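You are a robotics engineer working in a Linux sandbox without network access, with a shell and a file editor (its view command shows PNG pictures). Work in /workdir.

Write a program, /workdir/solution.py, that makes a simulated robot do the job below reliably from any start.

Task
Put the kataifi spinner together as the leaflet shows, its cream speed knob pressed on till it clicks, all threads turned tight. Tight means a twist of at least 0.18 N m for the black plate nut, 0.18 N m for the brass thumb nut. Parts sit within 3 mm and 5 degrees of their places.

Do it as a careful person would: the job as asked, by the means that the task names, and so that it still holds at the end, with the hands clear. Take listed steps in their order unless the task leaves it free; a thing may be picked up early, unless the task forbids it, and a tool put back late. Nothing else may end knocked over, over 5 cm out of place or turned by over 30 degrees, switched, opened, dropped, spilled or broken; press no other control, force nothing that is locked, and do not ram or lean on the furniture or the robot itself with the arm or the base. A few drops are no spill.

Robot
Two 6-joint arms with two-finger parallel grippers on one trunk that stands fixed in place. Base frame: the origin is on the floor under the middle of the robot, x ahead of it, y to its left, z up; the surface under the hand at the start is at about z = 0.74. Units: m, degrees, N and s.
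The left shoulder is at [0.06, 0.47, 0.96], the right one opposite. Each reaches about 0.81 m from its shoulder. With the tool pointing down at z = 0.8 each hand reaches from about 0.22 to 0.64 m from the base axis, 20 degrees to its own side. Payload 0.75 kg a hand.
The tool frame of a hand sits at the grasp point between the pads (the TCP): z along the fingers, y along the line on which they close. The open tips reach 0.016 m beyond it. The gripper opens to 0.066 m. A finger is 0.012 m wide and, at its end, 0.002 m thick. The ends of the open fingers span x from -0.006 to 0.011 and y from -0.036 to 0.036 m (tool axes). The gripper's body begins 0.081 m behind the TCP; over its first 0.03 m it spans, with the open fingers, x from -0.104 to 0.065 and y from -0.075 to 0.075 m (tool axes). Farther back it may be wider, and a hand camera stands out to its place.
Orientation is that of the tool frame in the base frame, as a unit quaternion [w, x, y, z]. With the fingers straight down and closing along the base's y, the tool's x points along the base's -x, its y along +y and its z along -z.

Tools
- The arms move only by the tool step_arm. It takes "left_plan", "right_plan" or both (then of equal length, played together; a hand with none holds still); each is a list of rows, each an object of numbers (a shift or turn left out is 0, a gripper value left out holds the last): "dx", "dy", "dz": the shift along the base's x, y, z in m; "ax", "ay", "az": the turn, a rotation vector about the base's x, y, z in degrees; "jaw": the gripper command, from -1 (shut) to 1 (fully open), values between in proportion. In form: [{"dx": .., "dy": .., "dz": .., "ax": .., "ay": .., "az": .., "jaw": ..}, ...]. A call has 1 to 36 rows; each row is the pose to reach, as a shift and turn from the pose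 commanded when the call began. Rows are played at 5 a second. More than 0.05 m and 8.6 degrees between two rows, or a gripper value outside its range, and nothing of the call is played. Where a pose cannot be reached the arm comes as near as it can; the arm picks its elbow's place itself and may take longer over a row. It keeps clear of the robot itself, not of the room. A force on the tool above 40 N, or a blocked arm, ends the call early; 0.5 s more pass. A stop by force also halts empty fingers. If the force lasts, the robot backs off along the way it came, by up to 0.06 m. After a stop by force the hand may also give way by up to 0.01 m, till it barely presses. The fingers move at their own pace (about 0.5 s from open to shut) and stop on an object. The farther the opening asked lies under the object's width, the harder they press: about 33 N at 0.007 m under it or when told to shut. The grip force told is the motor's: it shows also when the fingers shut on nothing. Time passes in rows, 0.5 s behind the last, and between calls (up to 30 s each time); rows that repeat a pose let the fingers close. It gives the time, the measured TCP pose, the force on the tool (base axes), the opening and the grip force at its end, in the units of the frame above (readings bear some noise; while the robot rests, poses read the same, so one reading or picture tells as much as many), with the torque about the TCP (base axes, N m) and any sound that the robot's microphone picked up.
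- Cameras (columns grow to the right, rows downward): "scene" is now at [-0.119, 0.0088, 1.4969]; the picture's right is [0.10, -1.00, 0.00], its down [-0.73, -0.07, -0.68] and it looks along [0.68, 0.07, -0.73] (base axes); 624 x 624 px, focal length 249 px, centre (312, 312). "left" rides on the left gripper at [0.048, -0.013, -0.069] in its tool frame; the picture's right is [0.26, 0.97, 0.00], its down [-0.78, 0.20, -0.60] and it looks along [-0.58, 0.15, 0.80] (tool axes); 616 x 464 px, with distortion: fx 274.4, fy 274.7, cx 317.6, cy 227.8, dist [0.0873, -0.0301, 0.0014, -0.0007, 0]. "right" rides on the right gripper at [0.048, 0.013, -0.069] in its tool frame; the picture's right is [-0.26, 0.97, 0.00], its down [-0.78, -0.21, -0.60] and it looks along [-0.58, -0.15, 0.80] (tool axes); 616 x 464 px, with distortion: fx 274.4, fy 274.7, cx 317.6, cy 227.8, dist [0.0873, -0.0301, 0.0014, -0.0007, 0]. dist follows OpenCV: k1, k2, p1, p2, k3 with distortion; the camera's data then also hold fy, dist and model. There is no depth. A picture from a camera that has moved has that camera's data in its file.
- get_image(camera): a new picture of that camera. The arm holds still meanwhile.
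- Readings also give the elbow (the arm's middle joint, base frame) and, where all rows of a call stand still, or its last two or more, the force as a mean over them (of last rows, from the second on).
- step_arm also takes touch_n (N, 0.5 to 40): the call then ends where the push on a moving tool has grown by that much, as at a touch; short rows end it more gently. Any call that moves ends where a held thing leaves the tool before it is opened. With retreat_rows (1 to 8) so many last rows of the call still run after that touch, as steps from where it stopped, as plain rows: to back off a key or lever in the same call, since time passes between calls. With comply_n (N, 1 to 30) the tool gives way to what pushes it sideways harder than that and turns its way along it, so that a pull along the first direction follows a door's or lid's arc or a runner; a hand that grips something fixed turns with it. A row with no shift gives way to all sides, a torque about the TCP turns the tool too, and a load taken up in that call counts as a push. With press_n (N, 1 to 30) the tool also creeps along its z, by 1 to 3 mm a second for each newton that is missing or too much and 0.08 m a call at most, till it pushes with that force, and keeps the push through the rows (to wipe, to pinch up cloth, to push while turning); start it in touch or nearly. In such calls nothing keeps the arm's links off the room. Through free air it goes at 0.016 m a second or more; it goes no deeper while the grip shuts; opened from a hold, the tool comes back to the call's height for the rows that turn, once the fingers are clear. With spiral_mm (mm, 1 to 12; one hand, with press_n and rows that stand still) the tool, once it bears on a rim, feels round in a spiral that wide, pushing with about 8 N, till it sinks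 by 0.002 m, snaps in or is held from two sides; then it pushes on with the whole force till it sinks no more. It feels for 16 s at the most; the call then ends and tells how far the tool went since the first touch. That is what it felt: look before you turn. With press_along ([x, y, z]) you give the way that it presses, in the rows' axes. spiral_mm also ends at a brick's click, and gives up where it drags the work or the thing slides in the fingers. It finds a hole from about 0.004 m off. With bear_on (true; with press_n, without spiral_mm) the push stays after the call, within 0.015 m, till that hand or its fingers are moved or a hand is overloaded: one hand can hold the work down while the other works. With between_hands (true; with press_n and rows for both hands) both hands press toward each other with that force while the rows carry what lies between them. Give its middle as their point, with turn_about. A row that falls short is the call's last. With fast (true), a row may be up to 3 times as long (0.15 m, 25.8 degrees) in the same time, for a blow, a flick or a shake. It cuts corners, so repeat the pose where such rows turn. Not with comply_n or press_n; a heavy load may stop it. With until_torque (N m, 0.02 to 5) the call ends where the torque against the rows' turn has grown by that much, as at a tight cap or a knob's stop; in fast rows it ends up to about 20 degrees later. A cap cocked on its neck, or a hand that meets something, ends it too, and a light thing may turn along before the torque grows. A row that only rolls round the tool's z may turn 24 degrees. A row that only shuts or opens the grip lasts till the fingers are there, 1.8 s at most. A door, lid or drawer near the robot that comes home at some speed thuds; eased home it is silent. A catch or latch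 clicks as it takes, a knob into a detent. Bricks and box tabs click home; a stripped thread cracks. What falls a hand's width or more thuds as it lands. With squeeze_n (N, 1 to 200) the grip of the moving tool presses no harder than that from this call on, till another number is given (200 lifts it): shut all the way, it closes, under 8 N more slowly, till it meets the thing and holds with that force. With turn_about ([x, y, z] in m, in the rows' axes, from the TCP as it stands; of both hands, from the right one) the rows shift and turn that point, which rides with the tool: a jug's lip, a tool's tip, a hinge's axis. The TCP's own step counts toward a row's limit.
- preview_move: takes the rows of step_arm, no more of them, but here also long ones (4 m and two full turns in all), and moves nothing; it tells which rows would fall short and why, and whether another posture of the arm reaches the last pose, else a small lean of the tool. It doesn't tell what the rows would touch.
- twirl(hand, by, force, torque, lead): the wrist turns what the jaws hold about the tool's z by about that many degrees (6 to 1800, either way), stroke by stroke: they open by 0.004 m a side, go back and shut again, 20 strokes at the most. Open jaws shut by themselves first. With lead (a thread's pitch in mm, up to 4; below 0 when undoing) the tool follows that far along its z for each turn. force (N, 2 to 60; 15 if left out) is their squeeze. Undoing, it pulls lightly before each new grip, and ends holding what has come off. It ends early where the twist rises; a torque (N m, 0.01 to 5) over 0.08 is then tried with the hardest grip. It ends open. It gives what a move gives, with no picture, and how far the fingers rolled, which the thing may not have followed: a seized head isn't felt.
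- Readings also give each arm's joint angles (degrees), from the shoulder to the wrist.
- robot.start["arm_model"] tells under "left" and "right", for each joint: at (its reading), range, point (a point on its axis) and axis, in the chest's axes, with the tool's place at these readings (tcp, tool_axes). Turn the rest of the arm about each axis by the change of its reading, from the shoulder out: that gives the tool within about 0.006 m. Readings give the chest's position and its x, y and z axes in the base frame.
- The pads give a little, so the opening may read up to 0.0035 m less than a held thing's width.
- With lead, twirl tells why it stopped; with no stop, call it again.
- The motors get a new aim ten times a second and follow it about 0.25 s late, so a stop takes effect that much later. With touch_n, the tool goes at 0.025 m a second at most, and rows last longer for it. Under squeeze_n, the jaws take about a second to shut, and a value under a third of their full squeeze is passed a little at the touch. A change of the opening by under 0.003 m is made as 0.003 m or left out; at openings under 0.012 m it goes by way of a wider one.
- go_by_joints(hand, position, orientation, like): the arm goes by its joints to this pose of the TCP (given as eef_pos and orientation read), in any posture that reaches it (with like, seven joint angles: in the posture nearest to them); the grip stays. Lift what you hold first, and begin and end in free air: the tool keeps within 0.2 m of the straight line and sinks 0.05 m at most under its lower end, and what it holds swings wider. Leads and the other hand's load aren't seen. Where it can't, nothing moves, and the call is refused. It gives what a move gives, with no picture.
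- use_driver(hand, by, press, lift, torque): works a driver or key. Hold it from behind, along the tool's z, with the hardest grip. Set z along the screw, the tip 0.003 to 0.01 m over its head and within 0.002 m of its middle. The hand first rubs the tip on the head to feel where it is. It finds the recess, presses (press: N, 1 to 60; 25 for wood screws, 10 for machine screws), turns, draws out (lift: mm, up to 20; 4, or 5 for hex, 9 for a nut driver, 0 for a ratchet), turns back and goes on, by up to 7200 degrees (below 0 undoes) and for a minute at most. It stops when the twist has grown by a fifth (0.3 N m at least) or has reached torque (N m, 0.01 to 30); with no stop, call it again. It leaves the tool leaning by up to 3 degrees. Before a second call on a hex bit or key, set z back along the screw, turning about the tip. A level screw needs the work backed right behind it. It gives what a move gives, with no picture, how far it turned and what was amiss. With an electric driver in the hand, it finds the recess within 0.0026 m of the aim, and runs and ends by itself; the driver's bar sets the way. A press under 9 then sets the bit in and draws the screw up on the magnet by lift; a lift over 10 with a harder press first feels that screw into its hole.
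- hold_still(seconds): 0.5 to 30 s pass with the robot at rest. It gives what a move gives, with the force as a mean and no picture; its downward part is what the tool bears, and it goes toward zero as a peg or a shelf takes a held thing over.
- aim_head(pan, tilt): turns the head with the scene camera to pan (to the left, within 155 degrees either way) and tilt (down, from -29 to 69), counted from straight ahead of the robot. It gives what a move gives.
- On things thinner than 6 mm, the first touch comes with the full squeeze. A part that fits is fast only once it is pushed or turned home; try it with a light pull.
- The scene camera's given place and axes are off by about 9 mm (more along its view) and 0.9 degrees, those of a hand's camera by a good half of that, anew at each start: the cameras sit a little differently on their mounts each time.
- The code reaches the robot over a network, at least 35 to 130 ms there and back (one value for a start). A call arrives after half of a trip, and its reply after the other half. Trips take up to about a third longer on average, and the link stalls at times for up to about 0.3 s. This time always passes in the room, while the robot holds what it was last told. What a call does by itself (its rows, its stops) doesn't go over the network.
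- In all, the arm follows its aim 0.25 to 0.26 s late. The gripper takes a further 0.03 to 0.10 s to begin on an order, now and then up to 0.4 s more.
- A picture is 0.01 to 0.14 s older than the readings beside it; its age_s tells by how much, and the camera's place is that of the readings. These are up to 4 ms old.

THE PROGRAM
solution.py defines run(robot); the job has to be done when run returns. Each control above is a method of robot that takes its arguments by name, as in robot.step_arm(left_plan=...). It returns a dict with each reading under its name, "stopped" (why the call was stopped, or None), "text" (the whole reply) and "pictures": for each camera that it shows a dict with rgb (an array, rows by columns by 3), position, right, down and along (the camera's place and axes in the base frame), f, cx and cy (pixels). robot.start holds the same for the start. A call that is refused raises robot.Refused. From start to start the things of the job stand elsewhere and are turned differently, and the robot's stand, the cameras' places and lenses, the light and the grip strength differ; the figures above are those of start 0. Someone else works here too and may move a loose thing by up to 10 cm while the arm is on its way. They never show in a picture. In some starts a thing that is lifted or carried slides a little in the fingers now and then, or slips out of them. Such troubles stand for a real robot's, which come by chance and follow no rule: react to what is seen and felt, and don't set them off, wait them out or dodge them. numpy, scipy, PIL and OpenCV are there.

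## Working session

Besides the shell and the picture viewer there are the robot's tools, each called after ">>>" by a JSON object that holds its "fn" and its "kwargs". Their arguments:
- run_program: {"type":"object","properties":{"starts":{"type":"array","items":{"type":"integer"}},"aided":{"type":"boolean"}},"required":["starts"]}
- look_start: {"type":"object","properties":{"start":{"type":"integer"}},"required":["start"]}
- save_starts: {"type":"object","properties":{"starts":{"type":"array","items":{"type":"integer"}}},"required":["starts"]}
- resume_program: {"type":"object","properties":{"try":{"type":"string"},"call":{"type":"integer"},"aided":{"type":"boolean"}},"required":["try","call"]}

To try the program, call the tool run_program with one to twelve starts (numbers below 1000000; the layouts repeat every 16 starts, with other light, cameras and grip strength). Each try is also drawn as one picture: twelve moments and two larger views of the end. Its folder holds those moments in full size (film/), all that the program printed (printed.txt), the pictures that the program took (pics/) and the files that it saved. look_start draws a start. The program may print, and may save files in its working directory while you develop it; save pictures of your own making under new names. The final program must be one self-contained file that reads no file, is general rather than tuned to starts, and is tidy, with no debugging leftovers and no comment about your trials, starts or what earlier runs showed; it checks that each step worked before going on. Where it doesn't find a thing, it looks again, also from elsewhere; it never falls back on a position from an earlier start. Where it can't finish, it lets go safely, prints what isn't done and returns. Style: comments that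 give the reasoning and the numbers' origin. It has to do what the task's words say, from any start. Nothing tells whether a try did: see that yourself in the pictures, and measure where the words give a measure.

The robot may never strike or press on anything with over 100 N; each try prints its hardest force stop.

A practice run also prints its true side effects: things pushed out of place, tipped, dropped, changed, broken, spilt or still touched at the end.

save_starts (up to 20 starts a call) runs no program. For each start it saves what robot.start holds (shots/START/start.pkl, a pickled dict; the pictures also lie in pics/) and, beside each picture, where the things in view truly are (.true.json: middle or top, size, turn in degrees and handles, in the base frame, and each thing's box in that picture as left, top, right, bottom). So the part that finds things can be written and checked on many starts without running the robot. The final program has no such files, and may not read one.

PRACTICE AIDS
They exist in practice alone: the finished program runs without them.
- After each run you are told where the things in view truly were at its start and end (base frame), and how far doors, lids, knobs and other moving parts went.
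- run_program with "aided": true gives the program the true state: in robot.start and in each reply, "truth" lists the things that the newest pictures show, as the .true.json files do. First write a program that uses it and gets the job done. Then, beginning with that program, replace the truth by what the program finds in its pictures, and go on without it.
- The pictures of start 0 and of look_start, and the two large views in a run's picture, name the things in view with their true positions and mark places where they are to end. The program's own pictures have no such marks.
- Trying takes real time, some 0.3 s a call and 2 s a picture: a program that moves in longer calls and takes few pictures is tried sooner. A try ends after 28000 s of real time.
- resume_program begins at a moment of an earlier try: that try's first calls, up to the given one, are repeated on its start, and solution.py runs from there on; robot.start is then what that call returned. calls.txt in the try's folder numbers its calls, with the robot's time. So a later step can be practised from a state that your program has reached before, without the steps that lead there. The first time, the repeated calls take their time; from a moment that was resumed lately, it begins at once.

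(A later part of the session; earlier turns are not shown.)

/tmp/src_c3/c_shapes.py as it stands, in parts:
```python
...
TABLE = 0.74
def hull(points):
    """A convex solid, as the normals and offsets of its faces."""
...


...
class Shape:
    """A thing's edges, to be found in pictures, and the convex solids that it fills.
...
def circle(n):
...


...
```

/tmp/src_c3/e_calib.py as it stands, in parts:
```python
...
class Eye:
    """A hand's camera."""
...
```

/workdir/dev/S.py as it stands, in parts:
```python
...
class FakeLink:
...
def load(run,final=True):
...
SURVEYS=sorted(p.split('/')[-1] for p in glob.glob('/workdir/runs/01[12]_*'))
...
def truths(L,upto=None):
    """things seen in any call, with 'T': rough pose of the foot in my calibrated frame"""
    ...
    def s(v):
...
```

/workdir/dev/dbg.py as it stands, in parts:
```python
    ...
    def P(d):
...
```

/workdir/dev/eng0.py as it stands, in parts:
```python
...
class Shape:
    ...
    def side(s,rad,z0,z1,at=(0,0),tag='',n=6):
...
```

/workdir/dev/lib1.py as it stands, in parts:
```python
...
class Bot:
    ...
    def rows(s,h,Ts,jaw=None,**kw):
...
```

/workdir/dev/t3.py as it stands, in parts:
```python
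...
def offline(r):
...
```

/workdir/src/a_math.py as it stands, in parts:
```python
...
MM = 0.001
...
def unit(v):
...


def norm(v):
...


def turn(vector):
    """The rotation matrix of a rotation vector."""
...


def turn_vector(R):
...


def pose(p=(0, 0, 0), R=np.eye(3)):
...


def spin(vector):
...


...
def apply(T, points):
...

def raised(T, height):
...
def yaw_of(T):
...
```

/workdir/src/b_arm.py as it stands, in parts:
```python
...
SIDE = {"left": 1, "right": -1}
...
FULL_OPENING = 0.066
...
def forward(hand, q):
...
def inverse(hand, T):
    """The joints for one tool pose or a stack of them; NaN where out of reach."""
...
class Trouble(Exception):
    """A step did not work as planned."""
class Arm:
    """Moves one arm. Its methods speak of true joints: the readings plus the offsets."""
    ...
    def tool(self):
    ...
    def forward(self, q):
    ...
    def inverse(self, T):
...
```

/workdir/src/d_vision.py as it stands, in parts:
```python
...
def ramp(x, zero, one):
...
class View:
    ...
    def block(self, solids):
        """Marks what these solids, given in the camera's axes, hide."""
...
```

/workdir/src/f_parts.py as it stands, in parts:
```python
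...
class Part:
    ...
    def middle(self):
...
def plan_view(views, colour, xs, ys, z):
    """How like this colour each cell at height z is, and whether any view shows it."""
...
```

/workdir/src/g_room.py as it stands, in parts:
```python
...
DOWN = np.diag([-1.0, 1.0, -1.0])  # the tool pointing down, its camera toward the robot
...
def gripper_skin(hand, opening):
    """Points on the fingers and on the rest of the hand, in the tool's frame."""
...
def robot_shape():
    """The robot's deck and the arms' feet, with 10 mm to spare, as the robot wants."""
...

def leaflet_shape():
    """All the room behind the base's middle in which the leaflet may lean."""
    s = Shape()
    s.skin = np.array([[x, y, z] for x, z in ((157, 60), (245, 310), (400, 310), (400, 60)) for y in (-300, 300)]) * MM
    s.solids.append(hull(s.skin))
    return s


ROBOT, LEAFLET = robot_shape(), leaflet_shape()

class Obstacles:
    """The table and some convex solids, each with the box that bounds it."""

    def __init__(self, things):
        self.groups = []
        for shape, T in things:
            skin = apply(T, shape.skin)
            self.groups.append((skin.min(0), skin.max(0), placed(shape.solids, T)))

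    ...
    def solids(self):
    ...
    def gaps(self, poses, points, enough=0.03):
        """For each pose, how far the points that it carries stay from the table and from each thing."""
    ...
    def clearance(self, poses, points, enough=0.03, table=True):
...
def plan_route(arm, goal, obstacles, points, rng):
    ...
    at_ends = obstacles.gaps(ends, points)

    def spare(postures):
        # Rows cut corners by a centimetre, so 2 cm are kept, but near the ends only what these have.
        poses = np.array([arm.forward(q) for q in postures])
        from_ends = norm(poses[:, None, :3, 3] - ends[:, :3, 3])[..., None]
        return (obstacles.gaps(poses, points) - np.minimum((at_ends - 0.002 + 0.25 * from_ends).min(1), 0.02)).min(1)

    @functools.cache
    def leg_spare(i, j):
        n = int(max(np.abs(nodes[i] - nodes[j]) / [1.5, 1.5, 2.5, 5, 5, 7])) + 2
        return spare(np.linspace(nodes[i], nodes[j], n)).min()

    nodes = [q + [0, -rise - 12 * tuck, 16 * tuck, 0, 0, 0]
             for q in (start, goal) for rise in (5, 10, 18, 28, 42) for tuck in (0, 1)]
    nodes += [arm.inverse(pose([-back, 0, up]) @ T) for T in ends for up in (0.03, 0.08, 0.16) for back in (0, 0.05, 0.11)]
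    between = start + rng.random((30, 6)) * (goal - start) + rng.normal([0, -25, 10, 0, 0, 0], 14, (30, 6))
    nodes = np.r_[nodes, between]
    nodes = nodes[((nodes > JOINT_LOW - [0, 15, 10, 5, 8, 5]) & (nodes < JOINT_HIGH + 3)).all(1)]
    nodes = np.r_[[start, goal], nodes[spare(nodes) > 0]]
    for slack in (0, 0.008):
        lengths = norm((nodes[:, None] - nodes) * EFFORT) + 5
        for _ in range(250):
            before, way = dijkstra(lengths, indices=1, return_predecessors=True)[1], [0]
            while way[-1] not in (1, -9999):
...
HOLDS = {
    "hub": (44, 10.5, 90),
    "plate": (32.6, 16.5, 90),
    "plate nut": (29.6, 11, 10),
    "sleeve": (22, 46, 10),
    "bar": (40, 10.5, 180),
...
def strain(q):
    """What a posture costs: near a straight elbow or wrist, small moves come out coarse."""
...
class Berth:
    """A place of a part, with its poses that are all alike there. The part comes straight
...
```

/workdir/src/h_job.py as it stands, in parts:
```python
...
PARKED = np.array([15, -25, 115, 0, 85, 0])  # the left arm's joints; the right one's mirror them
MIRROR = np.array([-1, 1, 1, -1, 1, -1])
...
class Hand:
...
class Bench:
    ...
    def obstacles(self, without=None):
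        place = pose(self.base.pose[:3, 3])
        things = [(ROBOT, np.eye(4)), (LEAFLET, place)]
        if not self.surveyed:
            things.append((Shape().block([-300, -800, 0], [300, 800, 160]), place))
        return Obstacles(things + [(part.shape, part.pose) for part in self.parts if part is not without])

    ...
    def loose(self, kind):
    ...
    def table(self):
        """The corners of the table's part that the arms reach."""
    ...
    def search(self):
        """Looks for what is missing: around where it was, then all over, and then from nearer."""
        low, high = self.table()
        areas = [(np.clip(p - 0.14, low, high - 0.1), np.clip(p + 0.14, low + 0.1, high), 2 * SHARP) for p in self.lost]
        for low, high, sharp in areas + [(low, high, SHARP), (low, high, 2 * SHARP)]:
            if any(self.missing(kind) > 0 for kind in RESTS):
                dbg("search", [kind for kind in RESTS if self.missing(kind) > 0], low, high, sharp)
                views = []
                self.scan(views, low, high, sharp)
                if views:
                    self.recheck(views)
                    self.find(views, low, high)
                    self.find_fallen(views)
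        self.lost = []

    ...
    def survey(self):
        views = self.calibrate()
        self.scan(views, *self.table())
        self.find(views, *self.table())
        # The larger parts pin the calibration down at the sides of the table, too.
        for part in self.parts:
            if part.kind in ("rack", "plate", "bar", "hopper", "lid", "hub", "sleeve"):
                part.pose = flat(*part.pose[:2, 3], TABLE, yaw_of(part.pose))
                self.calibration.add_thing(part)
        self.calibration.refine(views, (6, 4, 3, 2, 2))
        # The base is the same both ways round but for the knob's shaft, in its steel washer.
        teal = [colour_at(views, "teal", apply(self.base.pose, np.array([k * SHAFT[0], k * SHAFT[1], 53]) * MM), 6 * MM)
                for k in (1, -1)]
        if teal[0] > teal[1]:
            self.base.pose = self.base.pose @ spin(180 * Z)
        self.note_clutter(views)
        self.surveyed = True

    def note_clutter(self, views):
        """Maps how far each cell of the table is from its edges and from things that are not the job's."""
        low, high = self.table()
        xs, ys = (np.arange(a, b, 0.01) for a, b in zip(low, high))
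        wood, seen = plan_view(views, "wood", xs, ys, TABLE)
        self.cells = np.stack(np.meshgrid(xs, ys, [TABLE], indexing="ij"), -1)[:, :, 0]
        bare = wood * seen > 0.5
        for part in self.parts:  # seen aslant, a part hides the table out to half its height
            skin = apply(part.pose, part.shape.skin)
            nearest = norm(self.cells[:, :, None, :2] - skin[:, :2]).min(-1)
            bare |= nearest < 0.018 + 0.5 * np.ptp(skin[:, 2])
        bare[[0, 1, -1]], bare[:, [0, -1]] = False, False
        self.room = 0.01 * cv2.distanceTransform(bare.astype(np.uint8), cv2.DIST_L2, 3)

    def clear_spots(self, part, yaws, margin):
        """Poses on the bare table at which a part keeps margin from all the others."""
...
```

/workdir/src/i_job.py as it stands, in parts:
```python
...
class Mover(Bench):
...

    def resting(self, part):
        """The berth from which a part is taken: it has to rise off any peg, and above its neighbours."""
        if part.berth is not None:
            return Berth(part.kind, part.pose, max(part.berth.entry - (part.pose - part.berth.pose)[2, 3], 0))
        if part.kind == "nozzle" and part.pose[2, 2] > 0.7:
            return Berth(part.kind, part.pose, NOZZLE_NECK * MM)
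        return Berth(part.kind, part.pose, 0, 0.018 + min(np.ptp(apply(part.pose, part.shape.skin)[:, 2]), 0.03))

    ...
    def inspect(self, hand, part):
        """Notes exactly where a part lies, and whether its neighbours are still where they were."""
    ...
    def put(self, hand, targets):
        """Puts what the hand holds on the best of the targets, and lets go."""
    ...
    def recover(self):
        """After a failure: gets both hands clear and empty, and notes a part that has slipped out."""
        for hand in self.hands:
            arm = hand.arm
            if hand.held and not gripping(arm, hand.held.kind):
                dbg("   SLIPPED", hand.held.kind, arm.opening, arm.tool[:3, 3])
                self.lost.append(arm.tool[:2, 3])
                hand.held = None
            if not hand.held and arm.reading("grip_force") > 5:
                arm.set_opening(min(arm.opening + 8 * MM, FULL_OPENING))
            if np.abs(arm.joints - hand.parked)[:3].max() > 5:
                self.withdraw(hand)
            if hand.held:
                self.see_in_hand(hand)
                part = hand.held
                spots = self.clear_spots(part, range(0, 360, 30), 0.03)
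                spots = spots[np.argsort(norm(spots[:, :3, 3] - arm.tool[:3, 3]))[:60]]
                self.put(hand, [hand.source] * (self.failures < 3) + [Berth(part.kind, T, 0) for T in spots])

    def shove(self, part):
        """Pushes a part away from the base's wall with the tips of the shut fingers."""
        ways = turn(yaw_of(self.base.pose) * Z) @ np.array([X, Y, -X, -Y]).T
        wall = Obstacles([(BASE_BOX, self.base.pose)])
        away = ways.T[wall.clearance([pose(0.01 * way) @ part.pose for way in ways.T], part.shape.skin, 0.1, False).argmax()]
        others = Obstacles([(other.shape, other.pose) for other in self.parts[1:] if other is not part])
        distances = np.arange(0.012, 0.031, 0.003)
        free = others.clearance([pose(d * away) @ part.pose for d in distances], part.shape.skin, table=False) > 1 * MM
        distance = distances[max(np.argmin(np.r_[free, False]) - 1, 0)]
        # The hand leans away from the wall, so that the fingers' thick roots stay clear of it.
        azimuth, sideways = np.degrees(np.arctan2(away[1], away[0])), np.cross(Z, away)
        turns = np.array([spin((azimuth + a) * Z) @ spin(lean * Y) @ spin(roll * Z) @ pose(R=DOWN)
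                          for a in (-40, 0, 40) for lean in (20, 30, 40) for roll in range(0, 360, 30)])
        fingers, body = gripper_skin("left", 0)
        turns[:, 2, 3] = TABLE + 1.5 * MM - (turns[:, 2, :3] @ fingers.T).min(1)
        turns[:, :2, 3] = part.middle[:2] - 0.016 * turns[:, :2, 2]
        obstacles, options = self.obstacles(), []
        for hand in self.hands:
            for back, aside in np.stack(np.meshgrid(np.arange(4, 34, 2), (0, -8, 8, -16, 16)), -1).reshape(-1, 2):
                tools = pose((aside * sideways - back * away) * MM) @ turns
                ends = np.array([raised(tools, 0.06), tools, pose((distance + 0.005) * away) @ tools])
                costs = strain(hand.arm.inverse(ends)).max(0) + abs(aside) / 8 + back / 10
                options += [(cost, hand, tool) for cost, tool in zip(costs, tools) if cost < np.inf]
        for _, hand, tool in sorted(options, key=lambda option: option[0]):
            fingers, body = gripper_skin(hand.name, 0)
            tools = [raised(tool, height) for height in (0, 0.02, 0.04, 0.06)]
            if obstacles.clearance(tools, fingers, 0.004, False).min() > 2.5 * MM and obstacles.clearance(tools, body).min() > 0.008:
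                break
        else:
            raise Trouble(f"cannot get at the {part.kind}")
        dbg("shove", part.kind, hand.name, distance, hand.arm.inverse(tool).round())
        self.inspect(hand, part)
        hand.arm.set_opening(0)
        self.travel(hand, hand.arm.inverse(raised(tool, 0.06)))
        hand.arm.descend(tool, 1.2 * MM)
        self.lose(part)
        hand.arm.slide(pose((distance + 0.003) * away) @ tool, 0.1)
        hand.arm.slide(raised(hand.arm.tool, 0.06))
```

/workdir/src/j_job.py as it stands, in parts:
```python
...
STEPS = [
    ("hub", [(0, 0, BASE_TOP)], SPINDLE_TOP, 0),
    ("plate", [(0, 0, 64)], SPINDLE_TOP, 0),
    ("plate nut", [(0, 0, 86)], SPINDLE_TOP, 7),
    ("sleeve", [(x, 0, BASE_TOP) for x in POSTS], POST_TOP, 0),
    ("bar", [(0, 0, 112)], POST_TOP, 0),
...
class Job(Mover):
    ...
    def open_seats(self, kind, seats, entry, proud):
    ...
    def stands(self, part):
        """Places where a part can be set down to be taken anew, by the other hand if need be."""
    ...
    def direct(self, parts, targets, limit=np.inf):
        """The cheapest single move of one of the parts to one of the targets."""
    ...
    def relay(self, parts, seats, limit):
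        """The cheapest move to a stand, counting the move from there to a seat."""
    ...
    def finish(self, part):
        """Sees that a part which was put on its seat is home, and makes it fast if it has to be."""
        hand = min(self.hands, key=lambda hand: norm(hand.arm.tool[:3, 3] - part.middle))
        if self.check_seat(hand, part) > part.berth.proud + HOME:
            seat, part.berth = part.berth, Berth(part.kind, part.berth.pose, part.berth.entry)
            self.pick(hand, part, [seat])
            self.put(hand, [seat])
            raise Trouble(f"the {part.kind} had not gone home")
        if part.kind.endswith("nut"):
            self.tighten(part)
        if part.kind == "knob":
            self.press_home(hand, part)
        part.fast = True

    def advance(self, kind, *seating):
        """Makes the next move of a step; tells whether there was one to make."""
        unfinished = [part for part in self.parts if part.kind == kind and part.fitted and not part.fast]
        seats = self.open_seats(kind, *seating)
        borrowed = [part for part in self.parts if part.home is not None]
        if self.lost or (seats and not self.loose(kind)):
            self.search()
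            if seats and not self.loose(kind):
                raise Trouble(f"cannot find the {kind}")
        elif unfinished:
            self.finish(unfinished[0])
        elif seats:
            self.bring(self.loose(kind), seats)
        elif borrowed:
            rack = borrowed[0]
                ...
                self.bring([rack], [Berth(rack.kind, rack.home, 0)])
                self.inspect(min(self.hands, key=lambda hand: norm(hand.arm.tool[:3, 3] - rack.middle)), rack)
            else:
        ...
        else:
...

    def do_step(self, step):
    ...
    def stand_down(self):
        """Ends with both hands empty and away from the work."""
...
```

```bash
cd /workdir/dev; cat > dry.py <<'E'
"""kinematic dry run of the whole job on the surveyed layouts: dry.py [-v] index..."""
import S as _S, traceback
from S import *
import t3
G=vars(_S); VERB='-v' in sys.argv; OUT=[]
def dbg(*a,**k):
    if a and VERB and not str(a[0]).startswith('  '): print(*a)
    if a and a[0] in('TROUBLE',): OUT.append(f'<{a[1]}>')
    if a and a[0]=='pick': OUT.append(a[1][:2]+a[2][0].upper())
    if a and a[0] in('shove','tighten'): OUT.append(f'{a[0]}:{a[2][0].upper()}{a[3]:g}')
G['dbg']=dbg; G['truth']=lambda p:''
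class F:
    def __init__(s,guess,*a): s.pose,s.share,s.count,s.total=guess,.9,50,55
G['Fit']=F; G['fit_part']=lambda part,*a,**k:F(part.pose); G['square_turn']=lambda p,v:yaw_of(p.pose)
Arm.aim_for=lambda s,q,way:q
class V: index=0
def look(s,picture=None):
    v=V(); v.tool=s.arm.tool; v.camera=v.tool@s.mount; return v
Eye.look=look
class L:
    def __init__(s): s.q={h:PARKED*(MIRROR if h=='right' else 1)*1. for h in SIDE}; s.o={h:.066 for h in SIDE}; s.g={h:0 for h in SIDE}; s.t=0; s.strokes=0; s.upd(); s.job=None
    def upd(s):
        r={}
        for h in SIDE:
            T=forward(h,s.q[h]); g=SIDE[h]; r[h+'_eef_pos']=T[:3,3]; r[h+'_orientation']=np.roll(Rotation.from_matrix(T[:3,:3]).as_quat(),1)
            r[h+'_joint angles']=np.insert(s.q[h]*[-g,1,1,-g,1,-g],2,0); r[h+'_opening']=s.o[h]; r[h+'_grip_force']=s.g[h]; r[h+'_force']=r[h+'_torque']=[0,0,0]
        s.readings=r
    def goto(s,h,T):
        q=inverse(h,T); assert not np.isnan(q).any(),'unreachable'; s.q[h]=q
    def call(s,name,**k):
        text,stop='',None; s.t+=.8
        if name=='go_by_joints': s.goto(k['hand'],pose(k['position'],Rotation.from_quat(np.roll(k['orientation'],-1)).as_matrix()))
        for hand in s.job.hands:
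            h=hand.name
            if h+'_plan' not in k: continue
            C=P=forward(h,s.q[h]); rows=k[h+'_plan']; m=3 if k.get('fast') else 1; assert 1<=len(rows)<=36
            if 'until_torque' in k:
                s.strokes+=1
                if s.strokes>3: rows,stop=rows[:1],'the torque grew'
                if s.strokes>5: s.strokes=0
            for r in rows:
                T=pose(C[:3,3]+[r.get(x,0) for x in('dx','dy','dz')],turn([r.get(x,0) for x in('ax','ay','az')])@C[:3,:3]); s.t+=.2
                assert norm((T-P)[:3,3])<=.05*m and norm(turn_vector(T[:3,:3]@P[:3,:3].T))<=8.6*m,'long row'; P=T; s.goto(h,T)
                if 'jaw' in r:
                    s.o[h]=(r['jaw']+1)/2*FULL_OPENING; s.g[h]=0
                    if r['jaw']==-1:
                        p=min(s.job.parts[1:],key=lambda p:norm(apply(p.pose,HOLDS[p.kind][1]*MM*Z)-T[:3,3])); s.g[h]=30
                        if norm(apply(p.pose,HOLDS[p.kind][1]*MM*Z)-T[:3,3])<.02: s.o[h]=HOLDS[p.kind][0]*MM-.001
            if 'press_n' in k and 'until_torque' not in k:
                if hand.held: s.goto(h,raised(T,-min(.08,(T@hand.in_hand-s.job.aim)[2,3]))); s.t+=4
                else: text='click'
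        s.upd(); return dict(s.readings,stopped=stop,text=text)
_lower=Mover.lower
def lower(s,hand,berth,place): s.aim=raised(place,berth.proud); return _lower(s,hand,berth,place)
Mover.lower=lower
_shove=Mover.shove
def shove(s,part):
    _shove(s,part); a=s.link.last; part.pose=pose(unit((part.middle-s.base.pose[:3,3])*(X if part.kind=='nozzle' else Y))*.013)@part.pose; s.parts.append(part); s.lost=[]
Mover.shove=shove; L.last=0
Bench.search=lambda s:None
for n in [a for a in sys.argv[1:] if a!='-v']:
    r=SURVEYS[int(n)]; job=t3.offline(r); job.link=L(); job.link.job=job; job.hands=[Hand(job.link,x) for x in SIDE]; job.lost=[]; OUT.clear(); t0=time.time()
    try:
        for step in STEPS:
            have=sum(p.kind==step[0] for p in job.parts); job.do_step((step[0],step[1][:have])+step[2:]); OUT.append('|')
        job.stand_down()
    except Exception: OUT.append(traceback.format_exc()[-700:])
    print(n,r[9:],' '.join(OUT),f'sim {job.link.t:.0f} cpu {time.time()-t0:.0f}',flush=True)
E
export OMP_NUM_THREADS=1; timeout 500 python dry.py -v 0 2>&1 | tail -70
```

```text
choose hub 1.7 ('left', 'hub', 'direct')
pick hub left 1.7 lean 20 cam low [-16.  38.  97. -25.  52. 120.] 60
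choose plate 1.6 ('left', 'plate', 'direct')
pick plate left 1.6 lean 20 cam low [  5.  43.  86. -19.  35.  46.] 49
choose plate nut 1.3 ('left', 'plate nut', 'direct')
pick plate nut left 1.3 lean 15 cam low [ 17.  26. 121. -20.  42. 133.] 46
tighten plate nut left 140 lean 25
choose sleeve 0.0 ('left', 'sleeve', 'direct')
pick sleeve left 0.0 lean 10 cam low [ -6.  17. 125. -12.  44. 133.] 38
choose sleeve 2.5 ('left', 'sleeve', 'direct')
pick sleeve left 2.5 lean 45 cam low [-13.  26. 126. -54.  57. 148.] 38
choose bar 10.3 ('right', 'bar', 'aside')
pick bar right 4.0 lean 10 cam high [  42.   45.   80.  -10.   48. -127.] 56
choose bar 1.3 ('left', 'bar', 'direct')
pick bar left 1.3 lean 25 cam low [-51.  32. 101. -31.  31.  64.] 56
choose nozzle 0.1 ('left', 'nozzle', 'direct')
pick nozzle left 0.1 lean 17 cam high [-43.  33. 106.  18.  51.  45.] 30
choose nozzle 0.5 ('left', 'nozzle', 'direct')
pick nozzle left 0.5 lean 22 cam high [ 19.  16. 148. -51.  29. -34.] 30
choose nozzle 0.8 ('left', 'nozzle', 'direct')
pick nozzle left 0.8 lean 11 cam high [-28.  24. 124.  21.  32. 133.] 30
choose nozzle 4.0 ('left', 'nozzle', 'direct')
pick nozzle left 4.0 lean 11 cam low [-59.  31. 109. -10.  30. -17.] 30
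choose nozzle 6.0 ('left', 'rack', 'aside')
pick rack left 0.0 lean 10 cam low [-51.  33. 100. -10.  39.  46.] 64
choose nozzle 1.0 ('left', 'nozzle', 'direct')
pick nozzle left 1.0 lean 37 cam high [-28.  30. 125. -91.  29. -43.] 30
choose nozzle 4.8 ('left', 'nozzle', 'direct')
pick nozzle left 4.8 lean 18 cam low [-57.  41.  89.  24.  46.  -8.] 30
choose rack 0.0 ('left', 'rack', 'direct')
pick rack left 0.0 lean 10 cam low [  3.  29. 108. -14.  45. 103.] 64
choose hopper 6.0 ('right', 'hopper', 'aside')
pick hopper right 0.1 lean 15 cam low [ 34.  34.  95. -13.  39.  42.] 66
choose hopper 0.8 ('left', 'hopper', 'direct')
pick hopper left 0.8 lean 30 cam low [-50.  27. 104. -38.  32.  70.] 66
choose thumb nut 0.2 ('right', 'thumb nut', 'direct')
pick thumb nut right 0.2 lean 20 cam low [ 26.  30. 113. -24.  49. 134.] 43
tighten thumb nut right 100 lean 25
choose thumb nut 5.1 ('right', 'thumb nut', 'aside')
pick thumb nut right 0.1 lean 15 cam low [ 16.  40.  91. -14.  38.  47.] 43
choose thumb nut 0.0 ('left', 'thumb nut', 'direct')
pick thumb nut left 0.0 lean 10 cam low [-56.  39.  82.  -9.  52.  49.] 43
tighten thumb nut left 240 lean 5
choose lid 9.1 ('right', 'lid', 'aside')
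pick lid right 1.5 lean 10 cam low [ 24.  33. 102.  -7.  36.  29.] 30
choose lid 2.5 ('left', 'lid', 'direct')
pick lid left 2.5 lean 30 cam low [-50.  30. 104. -42.  29.  75.] 30
choose knob 0.3 ('right', 'knob', 'direct')
pick knob right 0.3 lean 25 cam low [ 68.  40.  94. -35.  46. 103.] 47
0 0 huL | plL | plL tighten:L140 | slL slL | baR baL | noL noL noL noL raL noL noL raL | hoR hoL | thR tighten:R100 thR thL tighten:L240 | liR liL | knR | sim 1217 cpu 35
```

```bash
cd /workdir/dev; export OMP_NUM_THREADS=1; (timeout 560 python dry.py 1 2 3 4 5 6 7 > /tmp/d0.txt 2>&1 &  timeout 560 python dry.py 8 9 10 11 12 13 14 > /tmp/d1.txt 2>&1; wait); cat /tmp/d0.txt /tmp/d1.txt | cut -c1-900
```

```text
1 10 huL | plL | plL tighten:L90 | slL slL slR | baR | noR noL noL noL noR raL noR raL | hoR hoL | thR tighten:R190 thR thL tighten:L240 | liR | knR | sim 1180 cpu 27
2 5 huL | plL <found no clear way> <found no clear way> <found no clear way> ailures < 3) + [Berth(part.kind, T, 0) for T in spots])
    ~~~~~~~~^^^^^^^^^^^^^^^^^^^^^^^^^^^^^^^^^^^^^^^^^^^^^^^^^^^^^^^^^^^^^^^^^^^^^^^^^^^^^^^^^^^^^
  File "/workdir/src/i_job.py", line 174, in put
    berth, place, opening = self.carry(hand, targets)
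                            ~~~~~~~~~~^^^^^^^^^^^^^^^
  File "/workdir/src/i_job.py", line 139, in carry
    reach = Reach(hand, targets, inv(hand.in_hand)[None], self.obstacles(), PLACE_PLAYS, early)
  File "/workdir/src/g_room.py", line 219, in __init__
    self.places = np.concatenate([berth.poses for berth in berths])
                  ~~~~~~~~~~~~~~^^^^^^^^^^^^^^^^^^^^^^^^^^^^^^^^^^^
ValueError: need at least one array to concatenate
 sim 61 cpu 5
3 17 huL | plL <found no clear way> <found no clear way> <found no clear way> ailures < 3) + [Berth(part.kind, T, 0) for T in spots])
    ~~~~~~~~^^^^^^^^^^^^^^^^^^^^^^^^^^^^^^^^^^^^^^^^^^^^^^^^^^^^^^^^^^^^^^^^^^^^^^^^^^^^^^^^^^^^^
  File "/workdir/src/i_job.py", line 174, in put
    berth, place, opening = self.carry(hand, targets)
                            ~~~~~~~~~~^^^^^^^^^^^^^^^
  File "/workdir/src/i_job.py", line 139, in carry
    reach = Reach(hand, targets, inv(hand.in_hand)[None], self.obstacles(), PLACE_PLAYS, early)
  File "/workdir/src/g_room.py", line 219, in __init__
    self.places = np.concatenate([berth.poses for berth in berths])
                  ~~~~~~~~~~~~~~^^^^^^^^^^^^^^^^^^^^^^^^^^^^^^^^^^^
ValueError: need at least one array to concatenate
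 sim 70 cpu 5
4 18 huL | plL | plL tighten:L240 | slL slL | baR baL | noL noR noL noL raL noL noL raL | hoR hoL | thR tighten:R100 thR thL tighten:L240 | liR liL | knR | sim 1232 cpu 34
5 19 huR | plL plR | plR tighten:R150 | slL slL slR | baR | noL noL noR noR noR raL noR raL | hoR <found no clear way> hoR | thR tighten:R240 thR thL tighten:L100 | liR | knR | sim 1255 cpu 23
6 20 huL | plL | plL tighten:L110 | slL slL slR | baR | noL noR noR noR raL noL noL raL | hoR | thR tighten:R130 thR thL tighten:L210 | liR liL | knR | sim 1189 cpu 23
7 22 huL huR | plL plR | plL plR tighten:R240 | slL slR | baR | noL noR noR noL raR noR noR raR | hoR | thR tighten:R240 thR tighten:L80 | liR | knR | sim 1206 cpu 50
8 23 huR | plL | plL tighten:R240 | slL slL slR | <cannot get at the bar> <cannot get at the bar> <cannot get at the bar> <cannot get at the bar> <cannot get at the bar> <cannot get at the bar> <cannot get at the bar> <cannot get at the bar> <cannot get at the bar> <cannot get at the bar> <cannot get at the bar> , line 247, in do_step
    if not self.advance(*step):
           ~~~~~~~~~~~~^^^^^^^
  File "/workdir/src/j_job.py", line 228, in advance
    self.bring(self.loose(kind), seats)
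    ~~~~~~~~~~^^^^^^^^^^^^^^^^^^^^^^^^^
  File "/workdir/src/j_job.py", line 122, in bring
    return self.shove(part)
           ~~~~~~~~~~^^^^^^
  File "/workdir/dev/dry.py", line 58, in shove
    _shove(s,part); a=s.link.last; part.pose=pose(unit((part.middle-s.base.pose[:3,3])*(X if part.kind=='nozzle' else Y))*.013)@part.pose; s.parts.append(part); s.lost=[]
    ~~~~~~^^^^^^^^
  File "/workdir/src/i_job.py", line 265, in shove
    raise Trouble(f"cannot get at the {part.kind}")
S.Trouble: cannot get at the bar
 sim 349 cpu 55
9 24 huL | plL | plL tighten:L140 | slL slL | <cannot get at the bar> <cannot get at the bar> <cannot get at the bar> <cannot get at the bar> <cannot get at the bar> <cannot get at the bar> <cannot get at the bar> <cannot get at the bar> <cannot get at the bar> <cannot get at the bar> <cannot get at the bar> , line 247, in do_step
    if not self.advance(*step):
           ~~~~~~~~~~~~^^^^^^^
  File "/workdir/src/j_job.py", line 228, in advance
    self.bring(self.loose(kind), seats)
    ~~~~~~~~~~^^^^^^^^^^^^^^^^^^^^^^^^^
  File "/workdir/src/j_job.py", line 122, in bring
    return self.shove(part)
           ~~~~~~~~~~^^^^^^
  File "/workdir/dev/dry.py", line 58, in shove
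    _shove(s,part); a=s.link.last; part.pose=pose(unit((part.middle-s.base.pose[:3,3])*(X if part.kind=='nozzle' else Y))*.013)@part.pose; s.parts.append(part); s.lost=[]
    ~~~~~~^^^^^^^^
  File "/workdir/src/i_job.py", line 265, in shove
    raise Trouble(f"cannot get at the {part.kind}")
S.Trouble: cannot get at the bar
 sim 292 cpu 35
10 25 huL | plL | plL tighten:L140 | slL slL | hoR baR baL | noL noL noL noL noL raL noL raL | hoR hoL | thR tighten:R90 thR thL tighten:L240 | liR liL | knR | sim 1250 cpu 24
11 27 huR | plL plR | plL tighten:R160 | slL slL slR | baR | noR noR noL raL noR noR noR raL | hoR | thR tighten:R240 thR thL tighten:L90 | liR | knR | sim 1196 cpu 43
12 28 huL huR | plL plR | plL plR tighten:R160 | slL slL slR | baR | noR noL noR noR raL noR noR raL | hoR | thR tighten:R240 thR thL tighten:L80 | liR | knR | sim 1310 cpu 49
13 29 huL | plL <found no clear way> <found no clear way> <found no clear way> ailures < 3) + [Berth(part.kind, T, 0) for T in spots])
    ~~~~~~~~^^^^^^^^^^^^^^^^^^^^^^^^^^^^^^^^^^^^^^^^^^^^^^^^^^^^^^^^^^^^^^^^^^^^^^^^^^^^^^^^^^^^^
  File "/workdir/src/i_job.py", line 174, in put
    berth, place, opening = self.carry(hand, targets)
                            ~~~~~~~~~~^^^^^^^^^^^^^^^
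  File "/workdir/src/i_job.py", line 139, in carry
    reach = Reach(hand, targets, inv(hand.in_hand)[None], self.obstacles(), PLACE_PLAYS, early)
  File "/workdir/src/g_room.py", line 219, in __init__
    self.places = np.concatenate([berth.poses for berth in berths])
                  ~~~~~~~~~~~~~~^^^^^^^^^^^^^^^^^^^^^^^^^^^^^^^^^^^
ValueError: need at least one array to concatenate
 sim 67 cpu 5
14 31 huL | plL | plL tighten:R80 | slL slL slR | baR | noR noR noL noL noR raL noL raL | hoR | thR tighten:R130 thR thL tighten:L130 | liR | knR knL | sim 1197 cpu 38
```

```bash
cd /workdir/dev; export OMP_NUM_THREADS=1; cat > /tmp/p.py <<'E'
import sys; sys.argv=['x']; sys.path.insert(0,'/workdir/dev')
exec(open('/workdir/dev/dry.py').read())
_pr=G['plan_route']
def pr(arm,goal,obs,points,rng):
    try: return _pr(arm,goal,obs,points,rng)
    except Trouble:
        s=arm.joints; ends=np.array([arm.forward(s),arm.forward(goal)]); print(s,goal); print(ends[:,:3,3]); print(obs.gaps(ends,points)*1000); print([p.kind for p in job.parts],job.base.pose[:3,3])
        for T in ends:
            for up in (.03,.08,.16):
                for back in (0,.05,.11):
                    P=pose([-back,0,up])@T; g=obs.gaps(P,points)[0]; print(up,back,arm.inverse(P).round(),g.argmin(),(g.min()*1000).round())
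        raise SystemExit
G['plan_route']=pr
job=t3.offline(SURVEYS[3]); job.link=L(); job.link.job=job; job.hands=[Hand(job.link,x) for x in SIDE]; job.lost=[]
for step in STEPS[:2]: job.do_step(step)
E
python /tmp/p.py
```

```text
[ -1.19  45.83  70.22   6.24  44.62 -16.54] [-35.7   40.07  66.12 -12.45  57.28  37.25]
[[0.65 0.47 0.81]
 [0.51 0.1  0.88]]
[[30.   30.   13.47 30.   30.   30.   30.   30.   30.   30.   30.   30.   30.   30.   30.   30.   30.   30.   30.   30.   30.  ]
 [30.   30.   30.   22.   30.   30.   30.   30.   30.   30.   30.   30.   30.   30.   30.   30.   30.   30.   30.   30.   30.  ]]
['base', 'rack', 'bar', 'hopper', 'lid', 'plate nut', 'knob', 'sleeve', 'sleeve', 'thumb nut', 'thumb nut', 'nozzle', 'nozzle', 'nozzle', 'nozzle', 'nozzle', 'nozzle', 'hub'] [0.51 0.1  0.74]
0.03 0 [ -1.  43.  69.   6.  48. -16.] 2 -17.0
0.03 0.05 [ -1.  34.  86.   7.  40. -17.] 2 2.0
0.03 0.11 [ -2.  25. 103.   8.  33. -19.] 11 12.0
0.08 0 [ -1.  39.  66.   5.  55. -15.] 2 -15.0
0.08 0.05 [ -1.  30.  83.   6.  48. -16.] 2 8.0
0.08 0.11 [ -2.  19. 100.   7.  41. -18.] 0 30.0
0.16 0 [ -1.  37.  56.   5.  68. -14.] 2 -2.0
0.16 0.05 [ -1.  25.  75.   5.  61. -15.] 2 25.0
0.16 0.11 [ -2.  14.  93.   6.  54. -16.] 0 30.0
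0.03 0 [-36.  38.  63. -12.  62.  36.] 0 30.0
0.03 0.05 [-39.  30.  78. -12.  55.  34.] 0 30.0
0.03 0.11 [-44.  22.  92. -11.  49.  29.] 0 30.0
0.08 0 [-36.  37.  57. -11.  70.  34.] 0 30.0
0.08 0.05 [-39.  28.  72. -11.  63.  32.] 0 30.0
0.08 0.11 [-44.  19.  86.  -9.  57.  28.] 0 30.0
0.16 0 [-36.  39.  37. -10.  87.  31.] 0 30.0
0.16 0.05 [-39.  27.  58. -10.  77.  29.] 0 30.0
0.16 0.11 [-44.  16.  74.  -8.  71.  25.] 0 30.0
```

```bash
cd /workdir/dev; export OMP_NUM_THREADS=1; cat > t9.py <<'E'
from S import *
ims=[]
for r in SURVEYS:
    L=load(r); V=[L['view'](i) for i in range(4,len(L['views']))]; b=L['base'][:3,3]
    xs=b[0]+np.arange(.1,.32,.005); ys=b[1]+np.arange(-.45,.45,.005)
    wood,seen=plan_view(V,'wood',xs,ys,TABLE); im=np.stack([wood*seen,wood*seen,1-seen],-1); im=(im*200).astype(np.uint8)
    lf=[o for o in truths(L) if o['kind']=='leaflet']
    for o in lf[:1]:
        print(r[9:],((o['p']-b)/MM).round(),o['size'],o['yaw'],o['tilt'],o['foot_top_z'])
        for k in(-1,1): im[:,int(np.clip((o['p'][1]+k*.205-ys[0])/.005,0,len(ys)-1))]=(255,0,0)
    im[0]=255; ims.append(cv2.resize(im[::-1,::-1],None,fx=2,fy=2,interpolation=cv2.INTER_NEAREST))
cv2.imwrite('/workdir/v/a.png',np.vstack([np.hstack(ims[k:k+3]) for k in range(0,15,3)])[...,::-1])
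E
python t9.py
```

```text
(no output)
```

View /workdir/v/a.png

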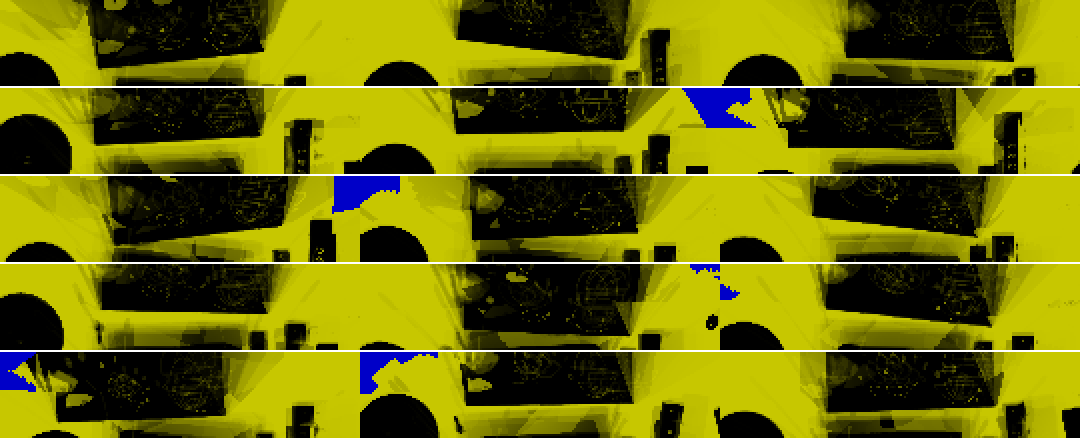

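```bash
cd /workdir; cat > dev/ed.py <<'E'
def sub(p, a, b):
    p='/workdir/src/'+p if '/' not in p else p
    s=open(p).read(); assert s.count(a)==1,(p,a,s.count(a)); open(p,'w').write(s.replace(a,b))
def cut(p, a, b, new):
    p='/workdir/src/'+p if '/' not in p else p
    s=open(p).read(); assert s.count(a)==1,(p,a,s.count(a)); i=s.index(a); j=s.index(b,i) if b else len(s); open(p,'w').write(s[:i]+new+s[j:])
E
cd dev; python - <<'E'
from ed import *
cut('g_room.py','def leaflet_shape','class Obstacles','''def leaflet_shape(half):
    """The room behind the base's middle in which the leaflet may lean, half mm to each side."""
    s = Shape()
    s.skin = np.array([[x, y, z] for x, z in ((135, 0), (245, 310), (400, 310), (400, 0)) for y in (-half, half)]) * MM
    s.solids.append(hull(s.skin))
    return s


ROBOT = robot_shape()
LEAFLET_HALF = 205  # mm


''')
sub('g_room.py','''    nodes += [arm.inverse(pose([-back, 0, up]) @ T) for T in ends for up in (0.03, 0.08, 0.16) for back in (0, 0.05, 0.11)]
''','''    nodes += [arm.inverse(pose([-back, aside, up]) @ T) for T in ends for up in (0.03, 0.08, 0.16)
              for back, aside in ((0, 0), (0.05, 0), (0.11, 0), (0.03, 0.04), (0.03, -0.04))]
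''')
sub('h_job.py','''        place = pose(self.base.pose[:3, 3])
        things = [(ROBOT, np.eye(4)), (LEAFLET, place)]
        if not self.surveyed:
            things.append((Shape().block([-300, -800, 0], [300, 800, 160]), place))
''','''        things = [(ROBOT, np.eye(4))]
        if self.surveyed:
            things.append((leaflet_shape(LEAFLET_HALF + 20), self.leaflet))
        else:  # the leaflet may stand a little to either side, and anything may lie anywhere
            place = pose(self.base.pose[:3, 3])
            things += [(leaflet_shape(300), place), (Shape().block([-300, -800, 0], [300, 800, 160]), place)]
''')
sub('g_room.py','def leaflet_shape','@functools.cache\ndef leaflet_shape')
sub('h_job.py','''        self.note_clutter(views)
''','''        self.note_clutter(views)
''')
sub('h_job.py','''        low, high = self.table()
        xs, ys = (np.arange(a, b, 0.01) for a, b in zip(low, high))
''','''        x, y = self.base.pose[:2, 3]
        ys = y + np.arange(-0.36, 0.361, 0.005)
        wood = plan_view(views, "wood", x + np.arange(0.21, 0.24, 0.005), ys, TABLE)[0].mean(0)
        # The leaflet is the stretch of its width, behind the base, that shows no wood.
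        middles = ys[np.abs(ys - y) < 0.1]
        beyond = np.abs(ys - middles[:, None]) - LEAFLET_HALF * MM
        self.leaflet = pose([x, middles[(np.sign(beyond) * (beyond < 0.04) @ wood).argmax()], TABLE])
        low, high = self.table()
        xs, ys = (np.arange(a, b, 0.01) for a, b in zip(low, high))
''')
sub('h_job.py','"""Maps how far each cell','"""Finds the leaflet, and maps how far each cell')
cut('i_job.py','        # The hand leans away from the wall','        dbg("shove"','''        # The hand leans away from the wall, so that the fingers' thick roots stay clear of it.
        azimuth, sideways = np.degrees(np.arctan2(away[1], away[0])), np.cross(Z, away)
        turns = np.array([spin((azimuth + a) * Z) @ spin(lean * Y) @ spin((roll - a) * Z) @ pose(R=DOWN)
                          for a in (-45, 0, 45) for lean in (15, 22, 30) for roll in range(0, 360, 45)])
        tips = gripper_skin("left", 0)[0]
        turns[:, :2, 3] = part.middle[:2] - 0.016 * turns[:, :2, 2]
        turns[:, 2, 3] = part.middle[2] - 2.5 * MM - (turns[:, 2, :3] @ tips.T).min(1)
        shifts = [(back, aside) for back in np.arange(4, 32, 1.5) for aside in (0, -8, 8, -16, 16)]
        tools = np.concatenate([pose((aside * sideways - back * away) * MM) @ turns for back, aside in shifts])
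        obstacles = self.obstacles()
        gaps = np.concatenate([obstacles.clearance(some, tips, 0.004, False) for some in np.split(tools, len(shifts))])
        costs = 8 * ramp(gaps, 0.004, 0.001) + np.repeat([abs(aside) / 8 + back / 10 for back, aside in shifts], len(turns))
        stages = np.array([raised(tools, 0.06), tools, pose((distance + 0.003) * away) @ tools])
        costs = np.array([np.where(gaps > MM, costs, np.inf) + strain(hand.arm.inverse(stages)).max(0) for hand in self.hands])
        for k in np.argsort(costs, None)[:np.isfinite(costs).sum()]:
            hand, tool = self.hands[k // len(tools)], tools[k % len(tools)]
            way_down = [raised(tool, height) for height in (0, 0.01, 0.02, 0.04, 0.06)]
            if (obstacles.clearance(way_down, tips, table=False).min() > MM
                    and obstacles.clearance(way_down, gripper_skin(hand.name, 0)[1]).min() > 0.008):
                break
        else:
            raise Trouble(f"cannot get at the {part.kind}")
''')
sub('i_job.py','''        dbg("shove", part.kind, hand.name, distance, hand.arm.inverse(tool).round())
        self.inspect(hand, part)
''','''        dbg("shove", part.kind, hand.name, distance, hand.arm.inverse(tool).round(), gaps[k % len(tools)], shifts[k % len(tools) // len(turns)])
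''')
sub('i_job.py','''        ways = turn(yaw''','''        self.inspect(self.nearest_hand(part), part)
        ways = turn(yaw''')
sub('i_job.py','''    def resting(self''','''    def nearest_hand(self, part):
        return min(self.hands, key=lambda hand: norm(hand.arm.tool[:3, 3] - part.middle))

    def resting(self''')
sub('j_job.py','hand = min(self.hands, key=lambda hand: norm(hand.arm.tool[:3, 3] - part.middle))','hand = self.nearest_hand(part)')
sub('j_job.py','min(self.hands, key=lambda hand: norm(hand.arm.tool[:3, 3] - rack.middle))','self.nearest_hand(rack)')
sub('i_job.py','self.put(hand, [hand.source] * (self.failures < 3) + [Berth(part.kind, T, 0) for T in spots])','self.put(hand, [hand.source] + [Berth(part.kind, T, 0) for T in spots])')
E
sed -i 's/^    if r in(.011_start5.,.012_start31.): /    job.lost=[]\n&/' t3.py
export OMP_NUM_THREADS=1; (timeout 560 python dry.py 2 3 5 13 > /tmp/d0.txt 2>&1 &  timeout 560 python dry.py -v 8 9 2>&1 | grep -v "^pick\|^choose\|^tighten" > /tmp/d1.txt; wait); cat /tmp/d0.txt /tmp/d1.txt | cut -c1-500
```

```text
2 5 huL | plL | plL tighten:R120 | slL slL slR | <found no way to move the bar> <found no way to move the bar> <found no way to move the bar> <found no way to move the bar> <found no way to move the bar> <found no way to move the bar> <found no way to move the bar> <found no way to move the bar> <found no way to move the bar> <found no way to move the bar> <found no way to move the bar> Traceback (most recent call last):
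  File "/workdir/dev/dry.py", line 65, in <module>
    have=sum(p.kind==step[0] for p in job.parts); job.do_step((step[0],step[1][:have])+step[2:]); OUT.append('|')
                                                  ~~~~~~~~~~~^^^^^^^^^^^^^^^^^^^^^^^^^^^^^^^^^^^
  File "/workdir/src/j_job.py", line 247, in do_step
    if not self.advance(*step):
           ~~~~~~~~~~~~^^^^^^^
  File "/workdir/src/j_job.py", line 228, in advance
    self.bring(self.loose(kind), seats)
    ~~~~~~~~~~^^^^^^^^^^^^^^^^^^^^^^^^^
  File "/workdir/src/j_job.py", line 123, in bring
    raise Trouble(f"found no way to move the {parts[0].kind}")
S.Trouble: found no way to move the bar
 sim 330 cpu 40
3 17 huL | plL | plL tighten:L160 | slL slL | baR baL | noL noL noL noR noL raL noL raL | hoR hoL | thR tighten:R90 thR thL tighten:L240 | liR liL | knR | sim 1195 cpu 33
5 19 huR | plL plR | plR tighten:R150 | slL slL slR | baR | noL noL noR noR noR raL noR raL | hoR | thR tighten:R240 thR thL tighten:L100 | liR | knR | sim 1220 cpu 24
13 29 huL | plL | plL tighten:R170 | slL slL slR | baR | noL noL noL noL raL noR noR raL | hoR | thR tighten:R240 thR thL tighten:L240 | liR | knR | sim 1149 cpu 31
shove bar right 0.015 [ 18.  32. 111.  31.  20.  80.] 0.0022316964731462496 (np.float64(31.0), -8)
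TROUBLE found no way to move the bar
TROUBLE found no way to move the bar
TROUBLE found no way to move the bar
TROUBLE found no way to move the bar
TROUBLE found no way to move the bar
TROUBLE found no way to move the bar
TROUBLE found no way to move the bar
TROUBLE found no way to move the bar
TROUBLE found no way to move the bar
TROUBLE found no way to move the bar
TROUBLE found no way to move the bar
8 23 huR | plL | plL tighten:R240 | slL slL slR | shove:R0.015 <found no way to move the bar> <found no way to move the bar> <found no way to move the bar> <found no way to move the bar> <found no way to move the bar> <found no way to move the bar> <found no way to move the bar> <found no way to move the bar> <found no way to move the bar> <found no way to move the bar> <found no way to move the bar> Traceback (most recent call last):
  File "/workdir/dev/dry.py", line 65, in <module>
    have=sum(p.kind==step[0] for p in job.parts); job.do_step((step[0],step[1][:have])+step[2:]); OUT.append('|')
                                                  ~~~~~~~~~~~^^^^^^^^^^^^^^^^^^^^^^^^^^^^^^^^^^^
  File "/workdir/src/j_job.py", line 247, in do_step
    if not self.advance(*step):
           ~~~~~~~~~~~~^^^^^^^
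  File "/workdir/src/j_job.py", line 228, in advance
    self.bring(self.loose(kind), seats)
    ~~~~~~~~~~^^^^^^^^^^^^^^^^^^^^^^^^^
  File "/workdir/src/j_job.py", line 123, in bring
    raise Trouble(f"found no way to move the {parts[0].kind}")
S.Trouble: found no way to move the bar
 sim 369 cpu 43
shove bar right 0.015 [ 41.  46.  78.   2.  40. 128.] 0.001766313770654726 (np.float64(28.0), -16)
TROUBLE found no way to move the bar
TROUBLE found no way to move the bar
TROUBLE found no way to move the bar
TROUBLE found no way to move the bar
TROUBLE found no way to move the bar
TROUBLE found no way to move the bar
TROUBLE found no way to move the bar
TROUBLE found no way to move the bar
TROUBLE found no way to move the bar
TROUBLE found no way to move the bar
TROUBLE found no way to move the bar
9 24 huL | plL | plL tighten:L140 | slL slL | shove:R0.015 <found no way to move the bar> <found no way to move the bar> <found no way to move the bar> <found no way to move the bar> <found no way to move the bar> <found no way to move the bar> <found no way to move the bar> <found no way to move the bar> <found no way to move the bar> <found no way to move the bar> <found no way to move the bar> Traceback (most recent call last):
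  File "/workdir/dev/dry.py", line 65, in <module>
    have=sum(p.kind==step[0] for p in job.parts); job.do_step((step[0],step[1][:have])+step[2:]); OUT.append('|')
                                                  ~~~~~~~~~~~^^^^^^^^^^^^^^^^^^^^^^^^^^^^^^^^^^^
  File "/workdir/src/j_job.py", line 247, in do_step
    if not self.advance(*step):
           ~~~~~~~~~~~~^^^^^^^
  File "/workdir/src/j_job.py", line 228, in advance
    self.bring(self.loose(kind), seats)
    ~~~~~~~~~~^^^^^^^^^^^^^^^^^^^^^^^^^
  File "/workdir/src/j_job.py", line 123, in bring
    raise Trouble(f"found no way to move the {parts[0].kind}")
S.Trouble: found no way to move the bar
 sim 315 cpu 38
```

```bash
cd /workdir/dev; export OMP_NUM_THREADS=1; cat > /tmp/p.py <<'E'
import sys; N=sys.argv[1:]; sys.argv=['x']; sys.path.insert(0,'/workdir/dev')
exec(open('/workdir/dev/dry.py').read())
ims=[]
for n in N:
  job=t3.offline(SURVEYS[int(n)]); job.link=L(); job.link.job=job; job.hands=[Hand(job.link,x) for x in SIDE]; job.lost=[]
  for kind,seats,e,p in STEPS[:4]:
    for part,b in zip(job.loose(kind),job.open_seats(kind,seats,e,p)): part.pose,part.berth=b.pose,b
  bar,hop=job.loose('bar')[0],job.loose('hopper')[0]; seats=job.open_seats(*STEPS[4])
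  if n!='2': bar.pose=pose([0,-.013,0])@bar.pose
  print(n,bar.middle-job.base.pose[:3,3],hop.middle-job.base.pose[:3,3],job.leaflet[:3,3]-job.base.pose[:3,3])
  job.parts.remove(hop); print(job.direct([bar],seats).cost,job.relay([bar],seats,np.inf).cost,len(job.stands(bar))); job.parts.append(hop)
  for m in(.06,.04,.025,.015):
    s=job.clear_spots(hop,yaw_of(hop.pose)+np.arange(-90,91,30),m); print(m,len(s),len(s) and job.direct([hop],[Berth('hopper',T,0) for T in s[job.rng.permutation(len(s))[:40]]]).cost)
  im=np.stack([np.minimum(job.room*4000,255)]*3,-1).astype(np.uint8); im=cv2.resize(im,None,fx=4,fy=4,interpolation=cv2.INTER_NEAREST)
  for p in job.parts:
    for q in apply(p.pose,p.shape.skin): cv2.circle(im,tuple(int(x) for x in ((q-job.cells[0,0])[[1,0]]*400+2)),1,(0,0,255),-1)
  ims.append(im[::-1,::-1][:192,:464])
cv2.imwrite('/workdir/v/a.png',np.hstack(ims))
E
python /tmp/p.py 2 8 9
```

```text
2 [-0.03 -0.25  0.  ] [-0.02 -0.32  0.03] [ 0.   -0.07  0.  ]
1.6950602590136352 7.316241011147108 11
0.06 0 0
0.04 0 0
0.025 5 inf
0.015 12 inf
8 [-0.01 -0.21  0.01] [ 0.01 -0.27  0.03] [0. 0. 0.]
4.295504961947129 11.222002457942379 11
0.06 1 inf
0.04 6 inf
0.025 9 inf
0.015 17 inf
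9 [-0.01 -0.21  0.01] [ 0.01 -0.28  0.03] [ 0.   -0.01  0.  ]
inf 11.293215176923201 11
0.06 0 0
0.04 2 inf
0.025 17 inf
0.015 36 inf
```

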